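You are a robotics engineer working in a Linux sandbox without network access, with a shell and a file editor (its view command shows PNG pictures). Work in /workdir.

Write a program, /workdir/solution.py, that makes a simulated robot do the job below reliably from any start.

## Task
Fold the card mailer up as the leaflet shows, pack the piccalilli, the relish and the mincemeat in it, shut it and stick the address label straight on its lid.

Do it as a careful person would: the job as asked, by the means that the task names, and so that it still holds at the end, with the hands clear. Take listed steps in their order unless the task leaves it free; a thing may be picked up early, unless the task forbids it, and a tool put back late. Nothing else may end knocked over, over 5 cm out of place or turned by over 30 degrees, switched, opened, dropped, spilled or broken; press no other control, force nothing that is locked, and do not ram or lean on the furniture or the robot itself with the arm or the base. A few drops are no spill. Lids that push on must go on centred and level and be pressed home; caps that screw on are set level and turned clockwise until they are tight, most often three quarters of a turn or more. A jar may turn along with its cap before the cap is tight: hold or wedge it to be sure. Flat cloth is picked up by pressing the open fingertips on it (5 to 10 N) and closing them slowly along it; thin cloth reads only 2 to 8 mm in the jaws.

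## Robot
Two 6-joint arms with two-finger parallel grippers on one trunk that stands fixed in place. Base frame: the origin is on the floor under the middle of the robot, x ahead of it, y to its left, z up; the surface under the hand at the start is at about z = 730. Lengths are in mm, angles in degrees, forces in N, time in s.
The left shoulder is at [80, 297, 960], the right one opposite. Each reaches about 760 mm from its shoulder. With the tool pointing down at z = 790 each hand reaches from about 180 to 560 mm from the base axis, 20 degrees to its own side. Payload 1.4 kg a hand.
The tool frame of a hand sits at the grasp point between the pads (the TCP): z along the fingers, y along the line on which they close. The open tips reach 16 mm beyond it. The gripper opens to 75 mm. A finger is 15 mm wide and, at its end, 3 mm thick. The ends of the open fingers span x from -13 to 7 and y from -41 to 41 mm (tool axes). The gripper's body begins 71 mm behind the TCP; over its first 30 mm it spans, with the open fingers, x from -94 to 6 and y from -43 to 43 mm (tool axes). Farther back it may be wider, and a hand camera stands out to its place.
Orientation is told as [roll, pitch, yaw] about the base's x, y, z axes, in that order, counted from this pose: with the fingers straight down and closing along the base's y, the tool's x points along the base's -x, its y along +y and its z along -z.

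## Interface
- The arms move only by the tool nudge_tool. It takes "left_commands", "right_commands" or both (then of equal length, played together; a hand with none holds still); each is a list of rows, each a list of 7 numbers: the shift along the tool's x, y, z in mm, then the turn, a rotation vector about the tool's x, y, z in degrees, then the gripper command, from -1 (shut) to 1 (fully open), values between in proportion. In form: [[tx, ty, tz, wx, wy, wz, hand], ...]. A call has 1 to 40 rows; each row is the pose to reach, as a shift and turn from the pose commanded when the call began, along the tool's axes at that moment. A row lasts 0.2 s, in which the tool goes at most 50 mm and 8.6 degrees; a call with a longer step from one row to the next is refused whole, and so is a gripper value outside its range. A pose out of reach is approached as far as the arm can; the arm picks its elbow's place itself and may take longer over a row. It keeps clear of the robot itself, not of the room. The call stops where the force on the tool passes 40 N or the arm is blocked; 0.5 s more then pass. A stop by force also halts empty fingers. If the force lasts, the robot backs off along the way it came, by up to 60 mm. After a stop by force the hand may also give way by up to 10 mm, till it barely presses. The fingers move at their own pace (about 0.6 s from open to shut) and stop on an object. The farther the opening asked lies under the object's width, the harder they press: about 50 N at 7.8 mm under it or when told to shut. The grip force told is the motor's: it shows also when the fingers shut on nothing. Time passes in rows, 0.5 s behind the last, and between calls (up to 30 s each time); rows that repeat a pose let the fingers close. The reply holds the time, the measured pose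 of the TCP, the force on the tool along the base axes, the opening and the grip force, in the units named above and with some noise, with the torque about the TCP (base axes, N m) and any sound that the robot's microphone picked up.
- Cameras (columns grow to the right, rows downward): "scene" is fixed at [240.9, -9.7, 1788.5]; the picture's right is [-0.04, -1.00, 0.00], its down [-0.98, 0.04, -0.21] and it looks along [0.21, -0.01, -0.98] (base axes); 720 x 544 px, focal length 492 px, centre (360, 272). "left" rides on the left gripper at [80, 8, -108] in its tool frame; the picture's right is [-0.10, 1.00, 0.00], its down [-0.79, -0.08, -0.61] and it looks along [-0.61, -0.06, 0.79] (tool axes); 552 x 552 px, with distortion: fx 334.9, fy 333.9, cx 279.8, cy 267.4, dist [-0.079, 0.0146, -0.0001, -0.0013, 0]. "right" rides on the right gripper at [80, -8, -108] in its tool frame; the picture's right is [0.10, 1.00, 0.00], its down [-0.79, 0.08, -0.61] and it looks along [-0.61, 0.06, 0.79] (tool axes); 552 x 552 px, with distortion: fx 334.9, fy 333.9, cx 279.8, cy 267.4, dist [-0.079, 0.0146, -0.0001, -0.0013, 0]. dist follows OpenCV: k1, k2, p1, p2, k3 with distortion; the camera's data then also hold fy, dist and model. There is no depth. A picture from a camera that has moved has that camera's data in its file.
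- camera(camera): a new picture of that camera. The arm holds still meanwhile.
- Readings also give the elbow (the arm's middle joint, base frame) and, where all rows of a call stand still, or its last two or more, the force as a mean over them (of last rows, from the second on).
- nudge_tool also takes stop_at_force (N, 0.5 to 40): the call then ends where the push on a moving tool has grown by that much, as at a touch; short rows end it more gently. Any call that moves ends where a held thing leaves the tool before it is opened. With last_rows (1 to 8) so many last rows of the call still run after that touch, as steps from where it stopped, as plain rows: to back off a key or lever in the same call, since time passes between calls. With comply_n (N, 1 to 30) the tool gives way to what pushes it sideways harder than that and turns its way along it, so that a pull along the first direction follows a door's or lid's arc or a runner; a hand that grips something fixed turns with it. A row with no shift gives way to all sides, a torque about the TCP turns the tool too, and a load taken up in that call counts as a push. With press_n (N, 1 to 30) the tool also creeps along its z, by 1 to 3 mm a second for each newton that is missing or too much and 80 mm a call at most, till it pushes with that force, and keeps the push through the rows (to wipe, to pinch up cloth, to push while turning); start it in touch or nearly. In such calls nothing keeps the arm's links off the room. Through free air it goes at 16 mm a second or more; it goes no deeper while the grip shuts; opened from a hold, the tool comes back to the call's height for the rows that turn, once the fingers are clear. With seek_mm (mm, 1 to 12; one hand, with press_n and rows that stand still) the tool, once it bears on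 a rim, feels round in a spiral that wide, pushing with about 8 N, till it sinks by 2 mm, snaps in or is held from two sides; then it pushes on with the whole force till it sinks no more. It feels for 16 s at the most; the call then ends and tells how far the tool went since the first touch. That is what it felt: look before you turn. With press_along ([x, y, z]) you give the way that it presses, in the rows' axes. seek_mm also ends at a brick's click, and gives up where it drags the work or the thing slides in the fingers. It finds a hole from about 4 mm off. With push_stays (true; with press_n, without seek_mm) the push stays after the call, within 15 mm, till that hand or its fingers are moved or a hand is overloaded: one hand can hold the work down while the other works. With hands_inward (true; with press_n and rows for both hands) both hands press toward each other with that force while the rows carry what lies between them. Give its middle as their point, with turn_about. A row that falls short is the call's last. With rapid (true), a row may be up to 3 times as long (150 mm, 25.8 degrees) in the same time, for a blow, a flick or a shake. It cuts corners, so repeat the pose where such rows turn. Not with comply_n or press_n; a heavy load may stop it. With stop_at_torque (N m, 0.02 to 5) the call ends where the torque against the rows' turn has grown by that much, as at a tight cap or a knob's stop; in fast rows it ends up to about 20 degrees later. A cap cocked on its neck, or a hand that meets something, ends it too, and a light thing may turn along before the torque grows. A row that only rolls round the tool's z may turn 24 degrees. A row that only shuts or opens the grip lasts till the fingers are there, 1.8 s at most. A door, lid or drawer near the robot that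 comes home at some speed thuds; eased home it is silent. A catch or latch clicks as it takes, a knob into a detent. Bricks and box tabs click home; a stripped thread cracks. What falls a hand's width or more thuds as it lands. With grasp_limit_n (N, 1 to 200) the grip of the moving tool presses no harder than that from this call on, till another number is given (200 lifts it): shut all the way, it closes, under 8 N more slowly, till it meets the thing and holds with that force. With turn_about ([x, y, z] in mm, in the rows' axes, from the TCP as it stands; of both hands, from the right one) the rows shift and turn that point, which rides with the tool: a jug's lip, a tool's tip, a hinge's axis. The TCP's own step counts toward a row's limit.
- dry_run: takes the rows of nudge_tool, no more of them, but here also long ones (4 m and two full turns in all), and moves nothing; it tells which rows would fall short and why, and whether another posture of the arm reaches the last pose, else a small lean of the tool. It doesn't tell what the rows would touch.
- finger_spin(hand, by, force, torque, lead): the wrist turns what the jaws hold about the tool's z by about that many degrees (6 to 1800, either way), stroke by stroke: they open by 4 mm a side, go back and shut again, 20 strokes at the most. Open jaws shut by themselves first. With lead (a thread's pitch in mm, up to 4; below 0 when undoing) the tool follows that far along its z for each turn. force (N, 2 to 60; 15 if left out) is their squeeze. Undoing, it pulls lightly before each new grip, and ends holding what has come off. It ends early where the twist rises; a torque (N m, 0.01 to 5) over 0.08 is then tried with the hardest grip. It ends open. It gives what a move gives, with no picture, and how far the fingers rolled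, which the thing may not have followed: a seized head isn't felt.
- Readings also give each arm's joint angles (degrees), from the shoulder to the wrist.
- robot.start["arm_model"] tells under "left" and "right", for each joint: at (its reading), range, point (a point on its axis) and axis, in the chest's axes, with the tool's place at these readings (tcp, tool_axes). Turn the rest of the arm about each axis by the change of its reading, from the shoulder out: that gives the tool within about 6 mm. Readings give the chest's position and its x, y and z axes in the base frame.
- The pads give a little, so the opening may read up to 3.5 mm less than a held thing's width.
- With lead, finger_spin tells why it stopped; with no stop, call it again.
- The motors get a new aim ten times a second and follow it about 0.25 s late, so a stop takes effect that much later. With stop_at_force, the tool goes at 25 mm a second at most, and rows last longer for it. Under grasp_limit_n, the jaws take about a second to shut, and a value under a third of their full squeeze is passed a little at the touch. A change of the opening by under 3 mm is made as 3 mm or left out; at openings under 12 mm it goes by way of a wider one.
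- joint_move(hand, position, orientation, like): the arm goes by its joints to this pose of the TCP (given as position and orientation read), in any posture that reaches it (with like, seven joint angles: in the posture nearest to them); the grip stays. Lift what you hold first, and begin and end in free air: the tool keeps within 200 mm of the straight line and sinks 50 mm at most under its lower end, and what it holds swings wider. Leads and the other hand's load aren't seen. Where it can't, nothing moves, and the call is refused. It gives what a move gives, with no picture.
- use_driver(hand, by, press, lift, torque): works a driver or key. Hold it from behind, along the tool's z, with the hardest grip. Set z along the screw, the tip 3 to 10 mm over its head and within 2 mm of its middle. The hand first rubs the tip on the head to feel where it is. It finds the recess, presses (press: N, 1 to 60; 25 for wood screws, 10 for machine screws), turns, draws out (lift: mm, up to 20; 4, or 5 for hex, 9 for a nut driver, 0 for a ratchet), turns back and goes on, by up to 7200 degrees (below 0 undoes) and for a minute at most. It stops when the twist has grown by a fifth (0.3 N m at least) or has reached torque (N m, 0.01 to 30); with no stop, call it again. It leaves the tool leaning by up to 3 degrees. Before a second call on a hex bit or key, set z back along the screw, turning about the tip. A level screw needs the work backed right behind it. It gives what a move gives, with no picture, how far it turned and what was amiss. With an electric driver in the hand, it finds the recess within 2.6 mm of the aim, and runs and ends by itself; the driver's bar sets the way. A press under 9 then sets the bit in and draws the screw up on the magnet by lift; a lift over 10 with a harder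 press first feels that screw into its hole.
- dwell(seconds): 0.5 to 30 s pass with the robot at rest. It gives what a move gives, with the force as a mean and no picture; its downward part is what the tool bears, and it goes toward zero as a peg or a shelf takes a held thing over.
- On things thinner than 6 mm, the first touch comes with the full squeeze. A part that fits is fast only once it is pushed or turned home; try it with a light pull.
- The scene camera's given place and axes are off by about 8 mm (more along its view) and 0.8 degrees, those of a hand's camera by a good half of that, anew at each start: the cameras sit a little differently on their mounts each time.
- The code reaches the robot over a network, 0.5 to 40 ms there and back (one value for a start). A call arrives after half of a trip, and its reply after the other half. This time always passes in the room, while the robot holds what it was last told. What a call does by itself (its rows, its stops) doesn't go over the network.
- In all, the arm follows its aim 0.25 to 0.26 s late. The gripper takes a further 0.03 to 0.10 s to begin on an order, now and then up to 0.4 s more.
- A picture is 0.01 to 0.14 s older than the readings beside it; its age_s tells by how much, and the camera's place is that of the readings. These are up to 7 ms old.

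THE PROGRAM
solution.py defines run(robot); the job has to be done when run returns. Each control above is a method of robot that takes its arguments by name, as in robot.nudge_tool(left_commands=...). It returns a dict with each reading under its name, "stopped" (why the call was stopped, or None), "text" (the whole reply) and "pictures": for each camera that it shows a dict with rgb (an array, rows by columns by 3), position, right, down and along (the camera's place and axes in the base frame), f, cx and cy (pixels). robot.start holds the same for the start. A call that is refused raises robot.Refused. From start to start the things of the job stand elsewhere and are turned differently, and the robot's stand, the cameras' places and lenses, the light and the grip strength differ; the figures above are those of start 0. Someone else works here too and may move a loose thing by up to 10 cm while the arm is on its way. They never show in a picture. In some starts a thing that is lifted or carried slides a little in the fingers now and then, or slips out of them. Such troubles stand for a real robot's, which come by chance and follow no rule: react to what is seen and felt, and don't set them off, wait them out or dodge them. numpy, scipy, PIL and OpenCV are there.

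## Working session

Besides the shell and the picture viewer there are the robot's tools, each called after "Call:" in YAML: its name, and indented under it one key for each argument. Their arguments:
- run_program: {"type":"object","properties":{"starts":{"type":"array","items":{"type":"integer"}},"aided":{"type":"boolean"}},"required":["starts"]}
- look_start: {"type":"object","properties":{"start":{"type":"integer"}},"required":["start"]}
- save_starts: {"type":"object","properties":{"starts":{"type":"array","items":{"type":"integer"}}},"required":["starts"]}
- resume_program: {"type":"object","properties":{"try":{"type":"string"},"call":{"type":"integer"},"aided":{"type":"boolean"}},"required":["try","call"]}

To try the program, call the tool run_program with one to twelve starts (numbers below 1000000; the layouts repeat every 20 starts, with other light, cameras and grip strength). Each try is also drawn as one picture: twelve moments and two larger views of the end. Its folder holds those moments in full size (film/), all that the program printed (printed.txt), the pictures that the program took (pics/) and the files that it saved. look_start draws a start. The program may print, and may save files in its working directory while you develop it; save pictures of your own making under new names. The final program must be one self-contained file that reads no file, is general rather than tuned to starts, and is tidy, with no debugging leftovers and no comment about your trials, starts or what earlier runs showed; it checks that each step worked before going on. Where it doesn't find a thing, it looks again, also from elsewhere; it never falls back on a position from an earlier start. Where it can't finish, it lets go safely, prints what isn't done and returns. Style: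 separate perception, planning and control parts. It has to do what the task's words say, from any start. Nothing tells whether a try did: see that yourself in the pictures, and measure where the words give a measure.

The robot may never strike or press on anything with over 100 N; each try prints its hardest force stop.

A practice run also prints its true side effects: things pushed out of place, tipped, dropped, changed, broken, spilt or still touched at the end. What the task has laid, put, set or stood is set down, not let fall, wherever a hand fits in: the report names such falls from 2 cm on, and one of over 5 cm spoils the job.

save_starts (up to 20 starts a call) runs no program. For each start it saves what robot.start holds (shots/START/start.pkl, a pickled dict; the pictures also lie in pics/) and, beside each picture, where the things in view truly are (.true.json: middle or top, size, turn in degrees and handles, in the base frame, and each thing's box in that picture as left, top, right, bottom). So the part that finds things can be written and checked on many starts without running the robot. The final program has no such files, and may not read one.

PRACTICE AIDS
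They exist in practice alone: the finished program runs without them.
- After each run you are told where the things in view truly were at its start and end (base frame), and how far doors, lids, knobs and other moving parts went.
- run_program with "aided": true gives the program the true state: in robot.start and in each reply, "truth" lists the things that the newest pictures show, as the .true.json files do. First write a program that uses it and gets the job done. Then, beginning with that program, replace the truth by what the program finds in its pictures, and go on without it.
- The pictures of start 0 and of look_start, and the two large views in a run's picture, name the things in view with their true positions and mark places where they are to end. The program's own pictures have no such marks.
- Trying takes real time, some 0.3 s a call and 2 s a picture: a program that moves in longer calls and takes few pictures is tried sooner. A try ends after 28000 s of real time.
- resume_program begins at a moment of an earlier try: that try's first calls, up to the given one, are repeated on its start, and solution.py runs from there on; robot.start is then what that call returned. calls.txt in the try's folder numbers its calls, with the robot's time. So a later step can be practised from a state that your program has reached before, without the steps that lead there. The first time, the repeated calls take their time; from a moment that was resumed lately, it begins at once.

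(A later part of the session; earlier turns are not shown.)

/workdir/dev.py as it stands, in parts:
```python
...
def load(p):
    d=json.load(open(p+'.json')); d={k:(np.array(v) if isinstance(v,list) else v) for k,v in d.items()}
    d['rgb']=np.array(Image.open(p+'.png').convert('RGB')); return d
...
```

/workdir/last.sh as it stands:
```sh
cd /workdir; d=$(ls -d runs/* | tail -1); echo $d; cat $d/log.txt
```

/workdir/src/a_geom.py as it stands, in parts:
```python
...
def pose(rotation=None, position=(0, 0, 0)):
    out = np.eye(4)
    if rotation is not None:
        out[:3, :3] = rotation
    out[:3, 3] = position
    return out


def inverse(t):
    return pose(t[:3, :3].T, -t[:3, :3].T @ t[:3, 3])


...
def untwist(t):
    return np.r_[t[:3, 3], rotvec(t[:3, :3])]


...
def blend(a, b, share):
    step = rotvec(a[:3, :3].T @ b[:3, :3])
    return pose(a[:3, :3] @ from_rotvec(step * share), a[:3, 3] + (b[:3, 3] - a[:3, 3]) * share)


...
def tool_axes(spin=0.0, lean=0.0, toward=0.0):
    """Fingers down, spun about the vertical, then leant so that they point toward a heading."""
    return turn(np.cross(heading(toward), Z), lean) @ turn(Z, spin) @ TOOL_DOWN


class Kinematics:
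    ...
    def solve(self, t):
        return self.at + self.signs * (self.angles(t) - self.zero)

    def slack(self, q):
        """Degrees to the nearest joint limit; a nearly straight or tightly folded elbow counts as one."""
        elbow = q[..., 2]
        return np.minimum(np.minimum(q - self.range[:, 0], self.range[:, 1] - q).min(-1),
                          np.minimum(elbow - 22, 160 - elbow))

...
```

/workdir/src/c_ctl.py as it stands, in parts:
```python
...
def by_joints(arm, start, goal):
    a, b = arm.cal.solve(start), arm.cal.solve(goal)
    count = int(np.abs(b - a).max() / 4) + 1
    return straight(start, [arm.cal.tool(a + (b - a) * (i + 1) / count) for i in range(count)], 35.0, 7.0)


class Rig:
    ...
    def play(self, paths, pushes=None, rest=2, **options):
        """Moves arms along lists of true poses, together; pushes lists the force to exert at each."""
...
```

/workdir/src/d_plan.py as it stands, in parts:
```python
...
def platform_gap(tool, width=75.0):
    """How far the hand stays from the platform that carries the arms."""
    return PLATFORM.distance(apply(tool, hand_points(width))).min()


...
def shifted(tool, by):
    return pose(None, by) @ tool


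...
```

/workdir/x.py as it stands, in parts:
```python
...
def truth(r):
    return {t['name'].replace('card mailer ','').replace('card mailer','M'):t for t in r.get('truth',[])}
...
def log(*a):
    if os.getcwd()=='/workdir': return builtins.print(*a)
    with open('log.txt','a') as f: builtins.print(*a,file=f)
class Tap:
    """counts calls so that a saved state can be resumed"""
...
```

View /workdir/v/leaf.png

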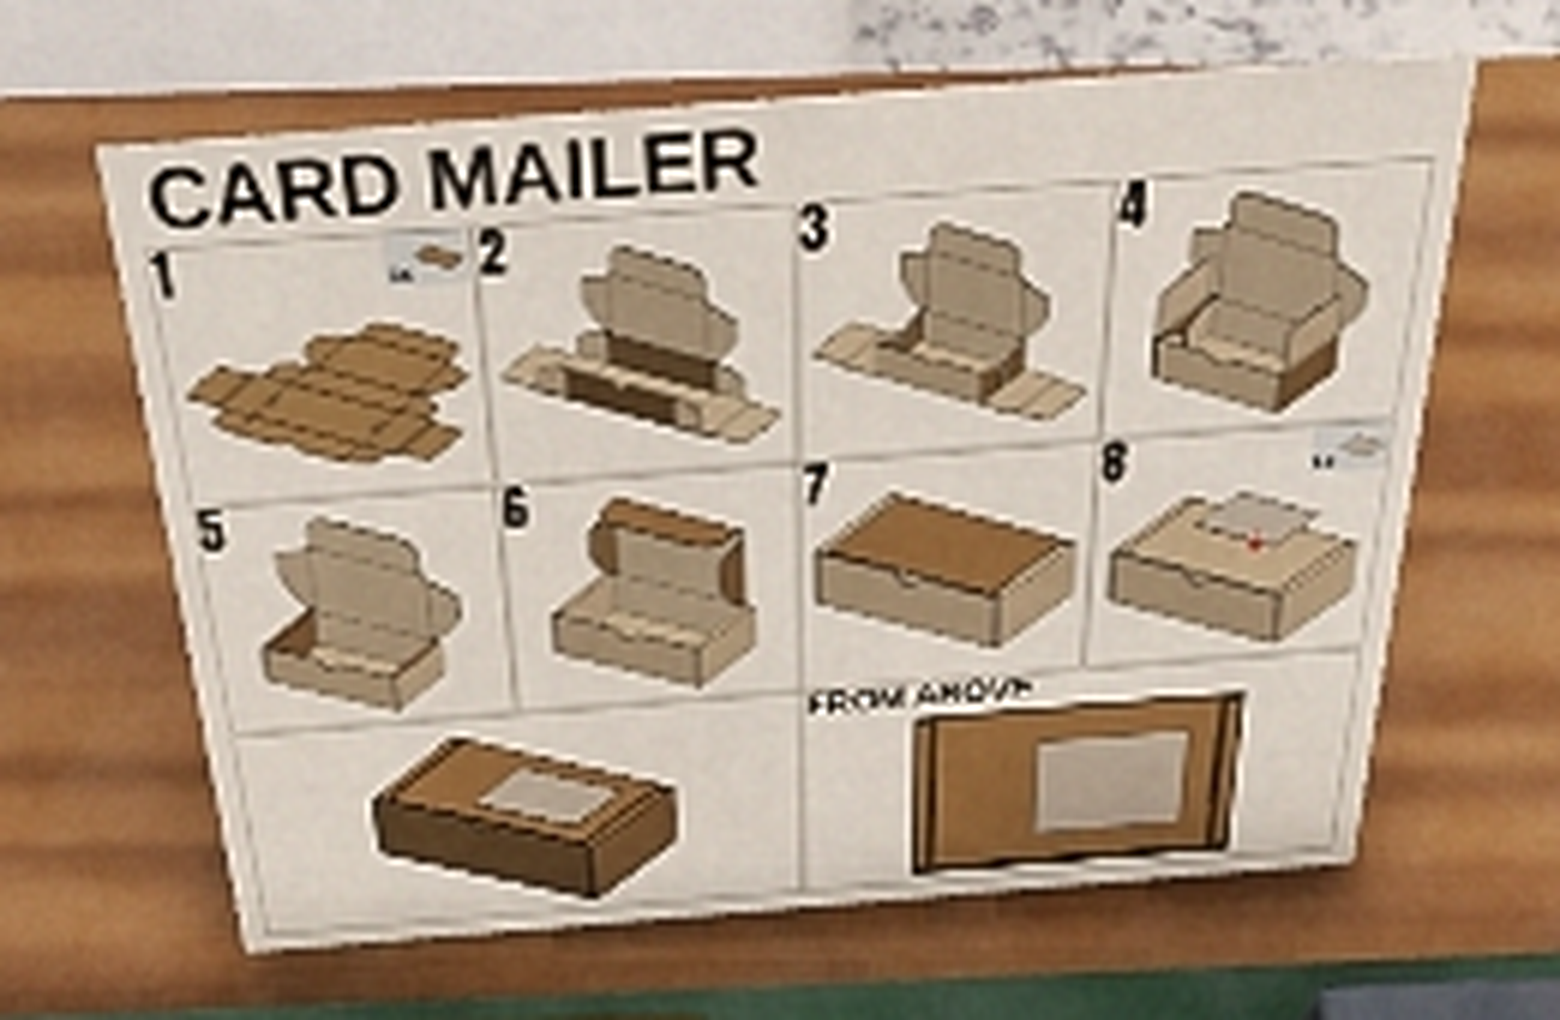

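```bash
cd /workdir && cat src/b_see.py lib.py dev.py; sh last.sh; ls runs; ls runs/028_start2 runs/028_start2/film
```

```text
# ======================================================================
# Perception
# ======================================================================

class View:
    """A picture with its lens and the place of its camera."""

    def __init__(self, data):
        self.rgb = np.asarray(data["rgb"])
        self.f = vec(data["f"], data.get("fy", data["f"]))
        self.centre = vec(data["cx"], data["cy"]) - 0.5
        self.dist = np.array(data.get("dist", np.zeros(5)), float)
        axes = np.array([data["right"], data["down"], data["along"]], float).T
        self.given = pose(Rotation.from_matrix(axes).as_matrix(), data["position"])
        self.pose = self.given
        self.image = cv2.GaussianBlur(self.rgb.astype(np.float32), (0, 0), 0.7)

    def project(self, points, camera=None):
        """Pixels of points in the room; those out of sight come far outside the picture."""
        p = apply(inverse(self.pose if camera is None else camera), points)
        depth = np.maximum(p[..., 2], 1e-3)
        x, y = p[..., 0] / depth, p[..., 1] / depth
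        r2 = np.minimum(x * x + y * y, 4.0)
        k1, k2, p1, p2, k3 = self.dist
        gain = 1 + r2 * (k1 + r2 * (k2 + r2 * k3))
        u = x * gain + 2 * p1 * x * y + p2 * (r2 + 2 * x * x)
        v = y * gain + p1 * (r2 + 2 * y * y) + 2 * p2 * x * y
        pixels = np.stack([u, v], -1) * self.f + self.centre
        return np.where((p[..., 2:] > 15) & (r2[..., None] < 4), pixels, -1e4)

    def rays(self, pixels):
        lens = np.array([[self.f[0], 0, self.centre[0]], [0, self.f[1], self.centre[1]], [0, 0, 1]])
        flat = cv2.undistortPoints(np.asarray(pixels, float).reshape(-1, 1, 2), lens, self.dist)[:, 0]
        return np.c_[flat, np.ones(len(flat))] @ self.pose[:3, :3].T

    def on_level(self, pixels, z):
        rays = self.rays(pixels)
        return self.pose[:3, 3] + rays * ((z - self.pose[2, 3]) / rays[:, 2:])

    def inside(self, pixels, margin=2):
        h, w = self.rgb.shape[:2]
        return np.all((pixels >= margin) & (pixels <= vec(w - 1, h - 1) - margin), -1)

    def sample(self, pixels, image=None):
        p = np.asarray(pixels, np.float32)
        grid = p.reshape(-1, 1, 2) if p.ndim == 2 else p
        out = cv2.remap(self.image if image is None else image, grid[..., 0].copy(), grid[..., 1].copy(),
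                        cv2.INTER_LINEAR)
        return out[:, 0] if p.ndim == 2 else out


def is_green(rgb):
    r, g, b = np.moveaxis(rgb + 4.0, -1, 0)
    return (g > 1.12 * r) & (g > 1.0 * b) & (g > 22)


def is_card(rgb):
    r, g, b = np.moveaxis(rgb + 4.0, -1, 0)
    return (r > 1.0 * g) & (r < 1.5 * g) & (g > 1.08 * b) & (g < 2.0 * b) & (r > 100)


BLANK = mirrored([(-93.7, 0.1), (-95, 5), (-98.8, 8.9), (-104, 10.3), (-104, 88), (-102, 88.1), (-100.5, 109.3),
                  (-86.1, 134.3), (-58.3, 134.3), (-52.9, 130), (-52.7, 143.8), (-48.9, 143.9), (-45.7, 200.7),
                  (-9.5, 200.7), (-9, 203.6), (9, 203.6), (9.5, 200.7), (45.7, 200.7), (48.9, 143.9), (52.7, 143.8),
                  (52.9, 130), (58.3, 134.3), (86.1, 134.3), (100.5, 109.3), (102, 87.4), (108.1, 86.9),
                  (111.4, 93.8), (117.3, 101.2), (126.4, 109.3), (137.3, 116.6), (148.5, 122.9), (181.4, 122.9),
                  (196.4, 80.5), (202, 80), (202, 74.7), (227.9, 74.7), (235.8, 73.2), (243.1, 68.4),
                  (248.1, 61.2), (249.7, 52.4)])


def find_blank(view, z, centre, reach, yaws, cell=3.0):
    """The flat blank's pose on the level z, by matching its shape; and the share of it that agrees."""
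    half = int((reach + 290) / cell)
    steps = np.arange(-half, half + 1) * cell
    gx, gy = np.meshgrid(centre[0] + steps, centre[1] + steps, indexing="ij")
    colours = view.sample(view.project(np.stack([gx, gy, np.full_like(gx, z)], -1)))
    card, green = is_card(colours).astype(np.float32), is_green(colours).astype(np.float32)
    size = int(290 / cell)
    best = (-np.inf, None)
    for yaw in yaws:
        shape = np.zeros((2 * size + 1, 2 * size + 1), np.uint8)
        corners = (BLANK @ turn(Z, yaw)[:2, :2].T / cell + size)[:, ::-1]
        cv2.fillPoly(shape, [np.round(corners * 16).astype(np.int32)], 1, shift=4)
        disc = cv2.getStructuringElement(cv2.MORPH_ELLIPSE, (11, 11))
        rim = (cv2.dilate(shape, disc) - shape).astype(np.float32)
        hem = (shape - cv2.erode(shape, disc)).astype(np.float32)
        score = (cv2.matchTemplate(green, rim - shape, cv2.TM_CCORR)
                 + cv2.matchTemplate(card, hem - rim, cv2.TM_CCORR)) / (rim.sum() + hem.sum())
        i, j = np.unravel_index(score.argmax(), score.shape)
        if score[i, j] > best[0]:
            best = (score[i, j], flat_pose(gx[i + size, j + size], gy[i + size, j + size], yaw, z))
    return best[1], best[0]


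def card_edges(view, points, tangents, outward, camera, reach):
    """Where card meets the green board near these model points: (indices, pixels, normals)."""
    pixels = view.project(points, camera)
    along = view.project(points + 0.5 * tangents, camera) - pixels
    normals = along[:, ::-1] * (1, -1) / np.maximum(np.linalg.norm(along, axis=1), 1e-9)[:, None]
    normals *= np.sign(np.sum(normals * (view.project(points + 0.5 * outward, camera) - pixels), 1))[:, None]
    steps = np.arange(-reach - 6, reach + 6.1, 0.5)
    lines = pixels[:, None] + steps[None, :, None] * normals[:, None]
    colours = view.sample(lines)
    red = colours[..., 0]
    drop = red[:, 10:-14] - red[:, 14:-10]
    good = is_card(colours[:, 6:-18]) & is_green(colours[:, 24:]) & view.inside(lines[:, 12:-12], 6)
    merit = np.where(good, drop * (1 - 0.3 * np.abs(steps[12:-12]) / reach), 0)
    merit[:, [0, -1]] = 0
    at = merit.argmax(1)
    rows = np.flatnonzero((merit.max(1) > 12) & (at > 0))
    at = at[rows]
    a, b, c = drop[rows, at - 1], drop[rows, at], drop[rows, at + 1]
    peak = (b >= a) & (b >= c)
    offset = steps[12:-12][at] + 0.25 * (a - c) / np.minimum(a - 2 * b + c, -1e-6)
    rows = rows[peak]
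    return rows, pixels[rows] + offset[peak, None] * normals[rows], normals[rows]


def fit_camera_to_blank(view, blank, camera):
    """The camera's pose that lays the blank's outline on the picture, with the edges used."""
    flat, direction = along_outline(BLANK, 4.0, 6.0)
    points = apply(blank, lift(flat))
    tangents = lift(direction) @ blank[:3, :3].T
    outward = np.cross(Z, tangents)
    for reach in (22, 12, 6, 3):
        rows, pixels, normals = card_edges(view, points, tangents, outward, camera, reach)
        if len(rows) < 40:
            return None

        def misfit(x):
            off = np.sum((view.project(points[rows], camera @ twist(x)) - pixels) * normals, 1)
            return np.r_[off, x[:3] / 60, x[3:] / 12]

        fit = least_squares(misfit, np.zeros(6), loss="soft_l1", f_scale=reach / 8)
        camera = camera @ twist(fit.x)
    return camera, points[rows], pixels, normals, fit.fun[:-6]


def finger_tip(views, mount, guess):
    """The pixel of an open finger's end, from pictures in which card or board lies behind it."""
    view = views[0]
    centre = view.project(guess, mount)
    ahead = unit(centre - view.project(guess - 12 * Z, mount))
    across = ahead[::-1] * (1, -1)
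    steps = np.arange(-30, 30.1, 0.25)
    grid = centre + steps[:, None, None] * ahead + steps[None, :, None] * across
    found = []
    for view in views:
        colours = view.sample(grid)
        behind = np.median(colours[-40:].reshape(-1, 3), 0)
        finger = ~(is_card(colours) | is_green(colours))
        if finger[-40:].mean() > 0.03 or not 0.1 < finger[:40].mean() < 0.8:
            continue
        _, parts = cv2.connectedComponents(cv2.morphologyEx(finger.astype(np.uint8), cv2.MORPH_OPEN, np.ones((9, 9))))
        part = parts == np.bincount(parts[:20].ravel())[1:].argmax() + 1 if parts[:20].any() else None
        if part is None:
            continue
        end = np.flatnonzero(part.any(1))[-1]
        if not 40 < end < len(steps) - 40 or part[end - 20:end].sum(1).max() > 48:
            continue
        middle = int(np.nonzero(part[end - 14:end - 4])[1].mean())
        line = colours[end - 20:end + 24, middle - 2:middle + 3].mean(1)
        inner, outer = line[:6].mean(0), line[-6:].mean(0)
        if np.linalg.norm(inner - outer) < 25:
            continue
        reach = ((line - outer) @ (inner - outer)).sum() / np.sum((inner - outer) ** 2)
        band = colours[end - 14:end - 4, max(middle - 28, 0):middle + 29].mean(0)
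        weight = np.linalg.norm(band - outer, axis=1) > 0.5 * np.linalg.norm(inner - outer)
        side = steps[max(middle - 28, 0) + np.flatnonzero(weight)].mean()
        found.append(centre + (steps[end - 20] + 0.25 * reach) * ahead + side * across)
    return np.median(found, 0) if found else None


class Calibration:
    """Where a hand truly is, given its joints' readings and the side on which their play lies."""

    GIVE = vec(0.065, 0.065, 0.065, 0.52, 0.52, 0.52)
    PRIOR = np.r_[[0] * 12, GIVE, -0.18, -0.06, -0.04, -0.08, -0.1, -0.15, [0] * 6]
    SPREAD = np.r_[[3.5] * 3, [0.4] * 3, [2.0] * 6, 0.5 * GIVE, [0.08] * 6, [6.0] * 3, [0.8] * 3]
    PIVOT = pose(None, (350, 0, 780))
    FINGER_ENDS = (vec(4.5, -38.5, 16.5), vec(4.5, 38.5, 16.5))

    def __init__(self, kin, mount):
        self.kin, self.given_mount = kin, mount
        self.sightings, self.ends = [], None
        self.set(self.PRIOR)

    def set(self, x):
        self.x = x
        self.mount = self.given_mount @ twist(x[:6])
        self.offset, self.sag, self.play = x[6:12], x[12:18], x[18:24]
        self.stand = self.PIVOT @ twist(x[24:]) @ inverse(self.PIVOT)

    def link_angles(self, q, lead, weight=None):
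        return q + self.offset + self.sag * (self.kin.weight(q) if weight is None else weight) + self.play * lead

    def motor_angles(self, q, lead):
        return q - self.offset - self.sag * self.kin.weight(q) - self.play * lead

    def tool(self, links):
        return self.stand @ self.kin.forward(links)

    def solve(self, tool):
        return self.kin.solve(inverse(self.stand) @ tool)

    def add(self, view, q, lead, blank):
        """Takes in a picture of the flat blank; tells whether the blank was found in it."""
        seen, score = find_blank(view, blank[2, 3], blank[:2, 3], 70, np.arange(-10, 10.1, 2.5) + yaw_of(blank))
        fit = fit_camera_to_blank(view, np.eye(4), inverse(seen) @ view.pose) if score > 0.15 else None
        if fit is None or len(fit[1]) < 70 or np.std(fit[4]) > 0.45:
            return False
        camera, points, pixels, normals, misfit = fit
        slopes = np.array([np.sum((view.project(points, camera @ twist(step)) - pixels) * normals, 1) - misfit
                           for step in 0.01 * np.eye(6)]).T / 0.01
        doubt = np.linalg.inv(slopes.T @ slopes * 375 / len(points)) + np.diag([0.09] * 3 + [0.0025] * 3)
        self.sightings.append((q, lead, self.kin.weight(q), inverse(camera), np.linalg.cholesky(np.linalg.inv(doubt)).T))
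        return True

    def misfit(self, x, blank):
        self.set(x)
        back = inverse(blank)
        parts = [scale @ untwist(seen @ back @ self.tool(self.link_angles(q, lead, weight)) @ self.mount)
                 for q, lead, weight, seen, scale in self.sightings]
        if self.ends is not None:
            view, pixels = self.ends
            parts.append((view.project(np.array(self.FINGER_ENDS), self.mount) - pixels).ravel() / 0.25)
        return np.concatenate(parts + [(x - self.PRIOR) / self.SPREAD])


def yaw_of(t):
    return math.degrees(math.atan2(t[1, 0], t[0, 0]))


def calibrate(calibrations, blank):
    """Fits the hands' calibrations to their sightings; returns the blank's pose that goes with them."""
    size = len(Calibration.PRIOR)

    def placed(x):
        return blank @ flat_pose(*x[:3])

    def misfit(x):
        return np.concatenate([x[:3] / (20, 20, 2)] + [c.misfit(x[3 + i * size:3 + (i + 1) * size], placed(x))
                                                       for i, c in enumerate(calibrations)])

    x = least_squares(misfit, np.r_[0, 0, 0, np.concatenate([c.x for c in calibrations])], max_nfev=8).x
    x = least_squares(misfit, x, loss="soft_l1", f_scale=1.5, max_nfev=12).x
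    misfit(x)
    return placed(x)
import glob
for _f in sorted(glob.glob('/workdir/src/*.py')): exec(compile(open(_f).read(),_f,'exec'))
np.set_printoptions(suppress=True,precision=1,linewidth=200)
import json,pickle,numpy as np,cv2
from PIL import Image
from scipy.spatial.transform import Rotation as Rot
np.set_printoptions(suppress=True,precision=2,linewidth=200)
def load(p):
    d=json.load(open(p+'.json')); d={k:(np.array(v) if isinstance(v,list) else v) for k,v in d.items()}
    d['rgb']=np.array(Image.open(p+'.png').convert('RGB')); return d
def KD(d): return np.array([[d['f'],0,d['cx']],[0,d.get('fy',d['f']),d['cy']],[0,0,1.]]),np.array(d.get('dist',np.zeros(5)),float)
def sheet(paths,out,cols=3,size=None):
    ims=[Image.open(p).convert('RGB') if isinstance(p,str) else Image.fromarray(p) for p in paths]
    if size: ims=[i.resize((size,int(size*i.height/i.width)),Image.LANCZOS) for i in ims]
    w=max(i.width for i in ims);h=max(i.height for i in ims)
    W=Image.new('RGB',(w*min(cols,len(ims)),h*((len(ims)+cols-1)//cols)))
    for j,i in enumerate(ims): W.paste(i,((j%cols)*w,(j//cols)*h))
    W.save(out)
runs/028_start2
   push r 0 85/9/53 86/13/34 86/17/23
   hold l 23 60/40/-60
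   push r 1 85/9/53 86/13/34 86/17/68 86/19/54
catch t=280 r [-108.  -45.    5.] miss [-3. -0. -1.] felt [ 4. -0. -0.] M[332, -33, 740] y-96 t0 bw=75 fw=10
sweep t=282 r [-84. -58.  32.] miss [  3. -14.  -5.] felt [3. 1. 5.] M[345, -38, 743] y-88 t2 bw=73 fw=31 low=2
sweep t=284 r [-49. -75.  30.] miss [ -1. -30.  -5.] felt [ 6.  3. -1.] M[367, -45, 743] y-76 t2 bw=73 fw=38 low=2
sweep t=288 r [-49. -82.   1.] miss [-33. -34. -14.] felt [ 7.  5. -2.] M[374, -45, 740] y-73 t0 bw=72 fw=10
observe 17.5 M[374, -45, 740] y-73 t0 bw=72 fw=17 lid=11
SAVED a 028_start2 121
   push r 3 -60/0/0 -40/0/0 -40/15/-40 -40/0/0
   push r 3 -80/45/40 -80/30/60 -80/30/120 -80/30/100 -80/30/80 -80/15/60 -80/30/60
   hold l 6 30/20/0
   push r 3 -80/0/0 -80/15/180 -80/15/160 -80/15/140 -80/15/120
half t=320 r [-60. -93.  33.] miss [-2. 11. -0.] felt [-0. -0.  2.] M[374, -45, 740] y-73 t0 bw=72 fw=8
   call 130 nudge_tool right hand out of reach, approached as far as the arm can: row 1 (row 1: the arm would meet the other arm; short by 9.0 mm and 1.0 degrees)
top t=323 r [-73. -57.  18.] miss [0. 0. 0.] felt [-0.  0. -0.] M[374, -45, 740] y-73 t0 bw=72 fw=8 lid=11
   call 131 nudge_tool right hand out of reach, approached as far as the arm can: row 1 (row 1: the arm would meet the other arm; short by 19.0 mm and 2.0 degrees)
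observe 17.5 M[374, -45, 740] y-73 t0 bw=72 fw=8 lid=11
   push r 3 -80/45/40 -80/30/60 -80/30/120 -80/30/100 -80/30/80 -80/15/60 -80/30/60
half t=334 r [ 15. -98.  14.] miss [-20.   6. -10.] felt [ 0. -1.  3.] M[376, -44, 740] y-71 t0 bw=55 fw=8
   call 137 nudge_tool right hand out of reach, approached as far as the arm can: row 4 (row 4: the arm would meet the other arm; short by 10.0 mm and 2.0 degrees)
top t=336 r [ 21. -82.  23.] miss [0. 0. 0.] felt [-0.  0. -0.] M[376, -44, 740] y-71 t0 bw=55 fw=8
   call 138 nudge_tool right hand out of reach, approached as far as the arm can: row 1 (row 1: the arm would meet the other arm; short by 32.0 mm and 6.0 degrees)
   call 139 nudge_tool the left forearm leant on something, up to 6 N
observe 18.6 M[376, -44, 740] y-71 t0 bw=55 fw=8
SAVED right 028_start2 140
   call 141 nudge_tool left hand out of reach, approached as far as the arm can: row 5 (row 5: the arm would meet the other arm; short by 12.0 mm and 2.0 degrees)
   push l 6 -80/0/0 -100/15/20 -100/15/60 -100/15/-60 -100/0/0
   push l 2 -100/30/20 -120/30/-20 -120/15/-20
   hold r 7 30/20/90
   push l 6 -80/0/0 -100/15/20 -100/15/60 -100/15/-60
half t=371 l [-67.  94.  23.] miss [ 2. -9. -8.] felt [-1.  0.  7.] M[378, -40, 740] y-73 t0 bw=56 fw=8
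top t=374 l [-72.  60.   7.] miss [ -3.  -1. -11.] felt [-2.  2. 11.] M[378, -40, 740] y-73 t0 bw=56 fw=8
observe 17.5 M[378, -40, 740] y-73 t0 bw=56 fw=8
   push l 2 -100/30/20 -120/30/-40 -120/15/-40
half t=384 l [ 34. 103.  19.] miss [ -5.  -8. -10.] felt [-4.  1.  7.] M[380, -40, 740] y-74 t0 fw=8
top t=388 l [48. 67. 15.] miss [ -1.   7. -11.] felt [-3. -0.  8.] M[380, -40, 740] y-74 t0 bw=43 fw=8
observe 16.3 M[380, -40, 740] y-74 t0 bw=43 fw=8
SAVED left 028_start2 161
observe 16.0 M[380, -40, 740] y-74 t0 
time 407.5
SAVED b 028_start2 165
002_start6
003_start6
004_start18
004_start2
005_start18
005_start2
006_start2
007_start2
008_start2
009_start2
010_start2
011_start2
012_start2
013_start2
014_start2
015_start2
016_start2
017_start2
018_start2
019_start2
020_start2
021_start2
022_start2
023_start2
024_start2
025_start2
026_start2
027_start2
028_start2
runs/028_start2:
a.pkl
b.pkl
calls.txt
film
film.png
left.pkl
log.txt
pics
printed.txt
right.pkl
solution.py

runs/028_start2/film:
00_191s.png
01_215s.png
02_228s.png
03_261s.png
04_280s.png
05_291s.png
06_325s.png
07_325s.png
08_356s.png
09_377s.png
10_391s.png
11_408s.png
```

View /workdir/start0/pics/000_scene.png

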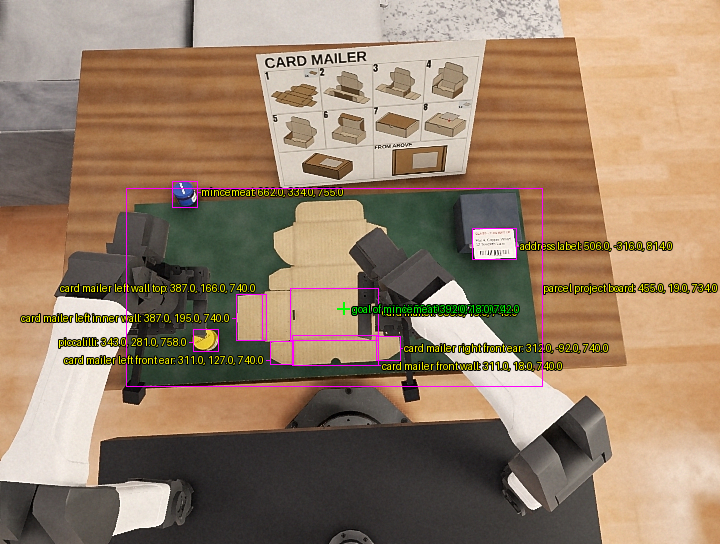

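View /workdir/runs/028_start2/film/04_280s.png

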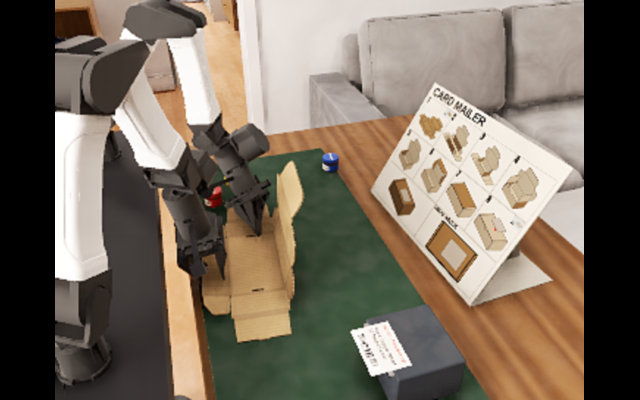

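```bash
cd /workdir && cat runs/025_start2/solution.py; cat runs/025_start2/log.txt; echo ------; cat runs/027_start2/solution.py; cat runs/027_start2/log.txt; echo -----; cat runs/022_start2/solution.py; cat runs/022_start2/log.txt
```

```text
import sys; sys.path.insert(0,'/workdir')
from x import *
def run(robot):
    job=restore(robot,'022_start2/a'); rig=job.rig; a=job.right; h=job.left
    job.box=job.box@pose(None,(2,1,0))
    B=job.box; Bi=inverse(B)
    def rep(s=''): log(s,f't={rig.reply["time"]}','tip',apply(Bi,a.at).round(1),'err',(a.at-apply(a.wanted,a.tip)).round(1),'felt',felt(a).round(1),state(rig.reply)[1:])
    Rh=tool_axes(0,22,-90); h.tip=vec(0,3,16)
    H=lambda z:at(Rh,apply(B,(15,60,z)),h.tip)
    Ra=turn(Y,-5)@tool_axes(90,12,90)
    rig.move(a,pose(None,(0,0,25))@a.wanted); a.tip=vec(0,20,16)
    A=lambda x,z:at(Ra,apply(B,(x,-45,z)),a.tip)
    rig.move(a,A(-111,40),grip=40/37.5-1)
    rig.travel(h,H(40),grip=-1); rig.move(h,H(0),step=8); rig.move(h,H(0),push=(0,0,-22))
    rig.move(a,A(-111,1),step=10); rep('down')
    rig.move(a,A(-103,1),push=(3,0,0)); rep('catch')
    L=52.5
    def place(th):
        t=np.radians(th); u=vec(-np.cos(t),np.sin(t)); n=vec(np.sin(t),np.cos(t)); c=vec(-51.5,-1.5)
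        if th<90: p=c+L*u-1.5*n-vec(0,np.interp(th,[0,55,90],[8,8,17])); r=L
        else: r=35.5; p=c+r*u-1.5*n
        M=min((th-13)/22,1)*350
        f=M/r*n
        if th<60: f=f-u*max(0,(np.interp(th,[13,30,60],[4,10,6])-f[0])/np.cos(t))
        if 55<th<=90: f=f-u*3
        return A(*p),(f[0],0,f[1])
    def sweep(t0,t1,step):
        for th in np.arange(t0,t1,step):
            pp=[place(t) for t in np.linspace(th,min(th+step,t1),4)[1:]]
            follow(rig,a,[p[0] for p in pp],[p[1] for p in pp],rest=1); rep(f'th {min(th+step,t1):.0f}')
            if (a.at-apply(a.wanted,a.tip))[0]>25: raise Trouble('slip')
    try:
        sweep(13,40,9); sweep(40,90,12.5)
        save(job,'b')
        for top in (90,110,130):
            if top>90: sweep(90,top,(top-90)/2)
            follow(rig,a,[a.wanted],[a.push]); rep('again')
            keep=a.trim.copy(); a.trim*=0
            rig.move(a,A(-90,28),step=8); rep('rest')
            if top==110: rig.note(rig.robot.dwell(seconds=5)); rep('5s')
            if top<130: rig.move(a,place(90)[0],push=(5,0,0)); a.trim=keep
    except Trouble as e: log(e)
    save(job,'a')
down t=212.9 tip [-115.6  -49.5    2. ] err [-4.6 -4.4  1. ] felt [ 0.5  0.6 -2. ] [350.0, -29.0, 740.0] y-90.0 t0 fw=8.1
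catch t=214.2 tip [-103.   -46.3    2.4] err [-0.  -1.3  1.4] felt [ 3.2  0.3 -1.8] [350.0, -29.0, 740.0] y-90.0 t0 fw=10.9
th 22 t=215.6 tip [-103.1  -47.9    6.1] err [-2.4 -2.9 -2.7] felt [ 7.1 -0.1  2.2] [350.0, -29.0, 740.0] y-90.0 t0 fw=16.2
th 31 t=216.9 tip [-98.2 -49.3  17.3] err [-1.  -4.3  1. ] felt [10.2  0.8  0.4] [350.0, -29.0, 740.0] y-90.0 t0 fw=29.7
th 40 t=218.2 tip [-94.9 -49.7  22.2] err [-2.2 -4.7 -0.9] felt [9.  1.4 1.5] [350.0, -29.0, 740.0] y-90.0 t0 fw=35.8
th 52 t=219.6 tip [-84.6 -49.4  33.1] err [ 0.1 -4.4  1.9] felt [ 7.5  2.2 -0.1] [350.0, -29.0, 740.0] y-90.0 t0 fw=52.0
th 65 t=220.9 tip [-58.9 -40.2  39.9] err [16.2  4.7  5.1] felt [ 5.9  2.4 -2.4] [350.0, -29.0, 740.0] y-90.0 t0 fw=82.0
th 78 t=222.3 tip [-56.7 -36.8  35.2] err [ 7.7  8.2 -0.5] felt [ 4.3  1.2 -1.7] [350.0, -29.0, 740.0] y-90.0 t0 fw=83.6
th 90 t=223.6 tip [-44.1 -36.6  34.5] err [9.  8.4 0.5] felt [ 6.2  0.1 -1.7] [350.0, -29.0, 740.0] y-90.0 t0 fw=103.8
SAVED b 025_start2 96
again t=224.8 tip [-43.3 -35.9  34.8] err [9.7 9.1 0.8] felt [ 5.3 -1.2 -0.3] [351.0, -29.0, 740.0] y-90.0 t0 fw=104.0
rest t=226.9 tip [-82.3 -43.8  25.7] err [ 7.7  1.2 -2.3] felt [-1.5 -0.2  3. ] [351.0, -29.0, 740.0] y-90.0 t0 fw=55.0
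th 100 t=229.8 tip [-45.1 -43.8  34.8] err [1.7 1.2 1.1] felt [ 4.7 -1.1  1. ] [351.0, -29.0, 740.0] y-90.0 t0 fw=100.8
th 110 t=231.2 tip [-39.3 -43.6  33.9] err [1.5 1.4 1.5] felt [ 4.1 -0.9 -1.6] [351.0, -29.0, 740.0] y-90.0 t0 fw=110.2
again t=232.3 tip [-37.7 -43.4  33.3] err [3.1 1.6 1. ] felt [ 3.9 -0.9 -1.8] [351.0, -29.0, 740.0] y-90.0 t0 fw=112.5
rest t=234.8 tip [-84.9 -45.8  24.7] err [ 5.1 -0.9 -3.3] felt [-1.5 -0.1  3.3] [351.0, -29.0, 740.0] y-90.0 t0 fw=63.1
5s t=240.4 tip [-85.  -45.8  24.7] err [ 5.  -0.8 -3.3] felt [-1.5 -0.1  3.3] [351.0, -29.0, 740.0] y-90.0 t0 fw=63.1
th 110 t=243.3 tip [-35.7 -43.3  33.3] err [5.1 1.6 0.9] felt [ 3.2 -1.  -1.6] [351.0, -29.0, 740.0] y-90.0 t0 fw=114.8
th 130 t=244.6 tip [-25.9 -42.5  27.7] err [3.9 2.4 1. ] felt [ 1.3 -1.  -4.8] [351.0, -29.0, 740.0] y-90.0 t0 fw=132.5
again t=245.8 tip [-25.2 -42.1  27.9] err [4.7 2.9 1.2] felt [ 1.1 -0.9 -4.9] [351.0, -29.0, 740.0] y-90.0 t0 fw=132.8
rest t=248.5 tip [-83.9 -46.   24.7] err [ 6.1 -1.  -3.3] felt [-1.7 -0.2  3.7] [351.0, -29.0, 740.0] y-90.0 t0 fw=73.7 lfe=-1.3 rfe=-1.3
SAVED a 025_start2 109
------
import sys; sys.path.insert(0,'/workdir')
from x import *
def run(robot):
    job=restore(robot,'022_start2/a'); rig=job.rig; a=job.right; h=job.left
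    job.let_go(a,40*Z); job.observe({'front wall':12}); M=job.mailer
    def tilted(t): return Mailer(M.place@about(vec(-51.5,0,-3),-Y,t),{'front wall':t})
    S=tilted(5)
    def edge(m,depth,force=2.0,out=0,below=0):
        p,n=m.on_face('tuck flap',214,-74.7-out); return Touch(p-below*n,n,m,force,75.,-1,depth)
    st=lambda b:M.bent({'back wall':b,'lid':min(b/3,6)})
    first=[edge(S,10,0,25,3),edge(S,12,0,0,3)]+[edge(st(b),d) for b,d in((15,14),(30,20),(50,24),(70,24),(88,24))]
    tools,hold=job.plan_pair(a,first,[M.point('base',x,y,0) for x,y in((-10,30),(-10,0),(0,50))],turning=25,turns=ANY_WAY[ANY_WAY[:,1,2]>0.65])
    job.go(a,shifted(tools[0],15*Z),75); rig.drive(a,[tools[0]],[0*Z])
    p=M.point('front wall',-92,40,0); down=S.point('front wall',-92,40,0)
    see=job.plan_hold(h,[down],[(S,job.stance(a))])
    h.tip=fingertip(0,0); job.go(h,shifted(see,30*Z),0); rig.drive(h,[shifted(see,10*Z),see,see],[0*Z,-2*Z,-10*Z],step=5)
    r=scene(job,'seesaw'); log({n:t['centre'] for n,t in truth(r).items() if 'wing' in n or 'back wall' in n}); rig.look(a) if robot else 0
    job.sweep(a,first[1:2],tools[1:2],0,8); rep(job,a,'under')
    job.let_go(h); rep(job,a,'let go'); job.hold(h,hold,20); rep(job,h,'hold')
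    for k in (2,4):
        job.sweep(a,first[k:k+2+(k>2)],tools[k:k+2+(k>2)],0); rep(job,a,'sweep')
    save(job,'a')
    job.back_off(a,tools[5:2:-1]); job.let_go(h); job.observe({'back wall':44}); M=job.mailer
    b0=M.angles['back wall']
    second=[edge(st(b),24) for b in (b0-8,60,80,100,120,138,153)]
    tools,hold=job.plan_pair(a,second,[M.point('left inner wall',x,y,0) for x,y in((0,160),(-25,160),(-25,180))],turning=25,turns=ANY_WAY[ANY_WAY[:,1,2]>0.65])
    job.hold(h,hold,18); rig.drive(a,tools[:1],[0*Z])
    job.sweep(a,second[1:4],tools[1:4],0); rep(job,a,'sweep')
    job.sweep(a,second[4:],tools[4:]); rep(job,a,'top')
    job.back_off(a,tools[5:1:-1]); job.back_off(a,[shifted(a.wanted,-45*Y)]); job.let_go(h); job.observe({'back wall':86})
    log('time',rig.reply['time']); save(job,'b')
if __name__=='__main__': run(None)
observe -0.6 M[349, -29, 740] y-90 t0 fw=13
   push r 4 0/45/80 20/45/80
   hold l 1 -90/10/0
   push r 4 0/45/80 20/45/80
   hold l 0 -90/0/0
scene seesaw M[348, -29, 749] y-90 t10 fw=10
{'right lid wing': [500.0, -129.0, 775.0], 'back wall': [425.0, -30.0, 762.0]}
under t=220 r [213. -72.  22.] miss [0. 2. 7.] felt [-0. -0. -0.] M[348, -29, 749] y-90 t10 fw=10
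let go t=222 r [214. -73.  22.] miss [1. 2. 6.] felt [-0. -0. -0.] M[348, -29, 746] y-90 t6 fw=10
hold t=226 l [-11.  32.   1.] miss [-1.  2.  0.] felt [ -0.   0. -20.] M[349, -29, 740] y-90 t0 bw=6 fw=10 lid=4
sweep t=228 r [192. -82.  77.] miss [ 3. -7. -8.] felt [-1.  1.  2.] M[349, -29, 740] y-90 t0 bw=20 fw=10 lid=11
sweep t=232 r [ 50. -78. 156.] miss [-4. -3. -5.] felt [-2.  0.  0.] M[349, -29, 740] y-90 t0 bw=86 fw=10 lid=10
SAVED a 027_start2 97
observe 0.0 M[349, -29, 740] y-90 t0 bw=38 fw=10
   push r 7 20/45/80 20/45/100 20/45/80 20/45/100
   hold l 0 30/0/0
   push r 7 20/45/80 20/45/100 20/45/80 20/45/100
sweep t=252 r [ 21. -77. 153.] miss [ 0. -2. -5.] felt [-2. -0.  1.] M[335, -31, 745] y-94 t2 bw=93 lid=6 tf=-3
top t=257 r [-90. -73.  69.] miss [6. 2. 2.] felt [-3.  0. -3.] M[331, -32, 741] y-95 t0 fw=10 lbe=-8 lid=29 tf=-33
observe -5.1 M[331, -32, 741] y-95 t0 bw=83 fw=10 lid=12 tf=-29
time 264.2
SAVED b 027_start2 110
-----
import sys; sys.path.insert(0,'/workdir')
from x import *
def run(robot):
    job=restore(robot,'006_start2/survey'); rig=job.rig; a=job.right
    B=job.box; Bi=inverse(B)
    def rep(s=''): log(s,rig.reply['time'],'in',apply(Bi@a.pose,(0,-a.width/2,16)),'out',apply(Bi@a.pose,(0,a.width/2,16)),'w',a.width,rig.reply['right_grip_force'],'F',a.force,state(rig.reply)[1:])
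    def go(roll,p,w,**k):
        a.tip=vec(0,-w/2-1.6,16); rig.move(a,at(turn(Y,roll)@tool_axes(90,0,0),apply(B,p),a.tip),grip=w/37.5-1,**k); rep(roll)
    a.tip=vec(0,-39,16)
    rig.travel(a,at(tool_axes(90,0,0),apply(B,(-20,-50,130)),a.tip),grip=1)
    go(-2.5,(-33,-30,8),75); rig.settle(a); a.trim*=0
    go(-2.5,(-33,-30,0),75,step=2); go(-3,(-33,-30,0),75,push=(0,0,-14))
    def go2(roll,p,w,cmd,**k):
        a.tip=vec(0,-w/2-1.6,16); rig.move(a,at(turn(Y,roll)@tool_axes(90,0,0),apply(B,p),a.tip),grip=cmd/37.5-1,**k); rep(roll)
    go2(-3,(-35,-30,0),67,67,push=(0,0,-26))
    go2(-3,(-37,-30,0),65,52,push=(0,0,-26),grasp_limit_n=17,rest=6)
    for r in (0,3,6,10,15,20,25,30): go2(r,(-37,-30,0),a.width,52,push=(0,0,-26),swing=2)
    rig.look(a)
    go(30,(-33,-30,0),75,push=(0,0,-14))
    rig.note(rig.robot.dwell(seconds=5)); rep()
    save(job,'a')
-2.5 164.5 in [-35.  -30.7   7.7] out [-110.1  -30.9    4.8] w 75.1 0.2 F [ 0.8 -0.6  2.9] [347.0, -30.0, 740.0] y-90.0 t0 
-2.5 169.9 in [-35.  -30.6   1.2] out [-110.1  -30.8   -2.3] w 75.1 0.1 F [ 0.7 -1.1  3.1] [347.0, -30.0, 740.0] y-90.0 t0 
-3 172.4 in [-35.8 -29.5   1.9] out [-110.3  -29.8   -1.8] w 74.5 0.1 F [ 2.4 -0.2 15.2] [347.0, -30.0, 740.0] y-90.0 t0 
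-3 174.8 in [-40.9 -29.8   0.6] out [-107.3  -30.2   -1.8] w 66.4 0.1 F [-3.8 -0.2 27.7] [346.0, -30.0, 740.0] y-90.0 t0 
-3 176.7 in [-41.2 -30.8   1.3] out [-104.6  -31.2   -1.5] w 63.5 14.6 F [ 1.7  3.5 27.7] [346.0, -30.0, 740.0] y-90.0 t0 
0 178.1 in [-40.6 -29.7   1.4] out [-104.   -30.2    1.2] w 63.4 13.0 F [-4.6  0.2 27.6] [346.0, -30.0, 740.0] y-90.0 t0 fw=3.1
3 179.4 in [-40.5 -29.7   1.7] out [-103.6  -30.1    4.8] w 63.2 15.2 F [-4.5 -0.7 27.5] [346.0, -30.0, 740.0] y-90.0 t0 fw=6.7
6 180.7 in [-40.7 -29.8   2.5] out [-103.4  -30.1    8.8] w 63.0 13.6 F [-4.3 -1.4 28. ] [346.0, -30.0, 740.0] y-90.0 t0 fw=10.3
10 182.1 in [-41.1 -30.    2.3] out [-102.8  -30.2   13.1] w 62.6 14.2 F [-4.1 -0.4 28. ] [346.0, -30.0, 740.0] y-90.0 t0 fw=15.3
15 183.6 in [-41.6 -30.5   2.8] out [-101.5  -30.6   19.3] w 62.1 13.6 F [-4.2 -1.9 28. ] [346.0, -30.0, 740.0] y-90.0 t0 fw=21.8
20 185.2 in [-42.1 -30.5   3.4] out [-99.8 -30.5  24.9] w 61.6 15.5 F [-4.4 -2.8 28.1] [346.0, -30.0, 740.0] y-90.0 t0 fw=27.7
25 186.7 in [-45.2 -31.1   3.9] out [-97.8 -30.8  29.7] w 58.5 10.8 F [-4.6 -0.9 25.6] [346.0, -30.0, 740.0] y-90.0 t0 fw=33.3
30 188.2 in [-49.9 -32.    3.8] out [-94.4 -31.6  31.5] w 52.4 4.2 F [-6.1 -2.4 26.3] [349.0, -29.0, 740.0] y-90.0 t0 fw=34.8
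30 190.6 in [-48.5 -31.1   2.7] out [-110.7  -30.5   43. ] w 74.2 0.1 F [ 2.8  2.1 13.5] [349.0, -29.0, 740.0] y-90.0 t0 fw=13.1
 196.2 in [-48.6 -31.1   2.6] out [-110.9  -30.5   43.1] w 74.3 0.2 F [ 2.3  0.6 12.9] [349.0, -29.0, 740.0] y-90.0 t0 fw=13.1
SAVED a 022_start2 82
```

```bash
cd /workdir && cat > t.py <<'E'
from x import *
import json
for s in range(20):
    T={}
    for f in sorted(glob.glob(f'shots/{s}/pics/*.true.json')):
        d=json.load(open(f)); d=d if isinstance(d,list) else d.get('things',d)
        T.update(truth({'truth':d}))
    m=T.get('M'); 
    c=np.array(m['centre']) if m else None
    if c is None: print(s,'no M',list(T)); continue
    print(s,c[:2],' '.join(f"{n[:3]}{(np.array(T[n]['centre'])-c)[:2].astype(int)}" for n in('piccalilli','relish','mincemeat') if n in T), [ (n,T[n].get('size')) for n in T if s==2 and n not in PANELS])
st=pickle.load(open('shots/2/start.pkl','rb')); print(st['arm_model']['left']['range'])
print(T.get('relish'),T.get('address label'),T.get('M'),T.get('lid'))
E
python t.py
```

```text
0 [388.  18.] pic[-45 263] rel[ 90 341] min[274 316] []
1 [ 290. -125.] pic[-78 243] rel[-74 319] min[241 330] []
2 [347. -30.] pic[ -7 317] rel[-65 238] min[253 304] [('M', [181.0, 103.0, 3.0]), ('piccalilli', [42.0, 42.0, 38.0]), ('inside', [137.0, 76.0]), ('relish', [42.0, 42.0, 38.0]), ('mincemeat', [42.0, 42.0, 38.0]), ('address label', [85.0, 62.0, 0.0])]
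3 [349.  -8.] pic[-89 210] rel[ 96 339] min[258 327] []
4 [308. -75.] pic[ -3 267] rel[-71 279] min[235 364] []
5 [295. -37.] pic[-24 293] rel[-29 363] min[180 288] []
6 [386. -10.] pic[-63 322] rel[ 95 339] min[243 340] []
7 [357.  18.] pic[-27 355] rel[ 91 340] min[177 290] []
8 [341. -46.] pic[-57 291] rel[-34 365] min[248 290] []
9 [339. -49.] pic[-58 343] rel[-97 239] min[223 372] []
10 [ 391. -155.] pic[-73 184] rel[-32 296] min[234 340] []
11 [402. -32.] pic[-34 327] rel[ 95 339] min[232 355] []
12 [ 445. -100.] pic[-76 254] rel[  1 266] min[277 293] []
13 [344. -69.] pic[-71 316] rel[-10 390] min[232 339] []
14 [ 351. -105.] pic[-61 337] rel[ 87 445] min[248 330] []
15 [401.  23.] pic[-95 241] rel[-62 323] min[181 287] []
16 [285. -53.] pic[-40 350] rel[-76 239] min[230 335] []
17 [386.   6.] pic[-78 255] rel[100 197] min[271 328] []
18 [ 342. -103.] pic[-95 185] rel[ 13 273] min[235 330] []
19 [ 349. -146.] pic[-34 253] rel[-25 362] min[277 298] []
[[-148.0, 173.0], [-88.0, 118.0], [0.0, 0.0], [2.0, 175.0], [-88.0, 88.0], [2.0, 178.0], [-118.0, 118.0]]
{'name': 'relish', 'centre': [324.0, 216.0, 758.0], 'size': [42.0, 42.0, 38.0], 'yaw': 76.0, 'tilt': 0, 'foot_top_z': [739.0, 777.0], 'box': [252, 197, 258, 220]} {'name': 'address label', 'centre': [461.0, -482.0, 814.0], 'size': [85.0, 62.0, 0.0], 'yaw': -91.0, 'tilt': 0, 'foot_top_z': [814.0, 815.0], 'box': [542, 373, 634, 443]} {'name': 'card mailer', 'centre': [349.0, -146.0, 740.0], 'size': [181.0, 103.0, 3.0], 'yaw': -91.0, 'tilt': 0, 'foot_top_z': [739.0, 742.0], 'box': [300, 278, 419, 371]} None
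```

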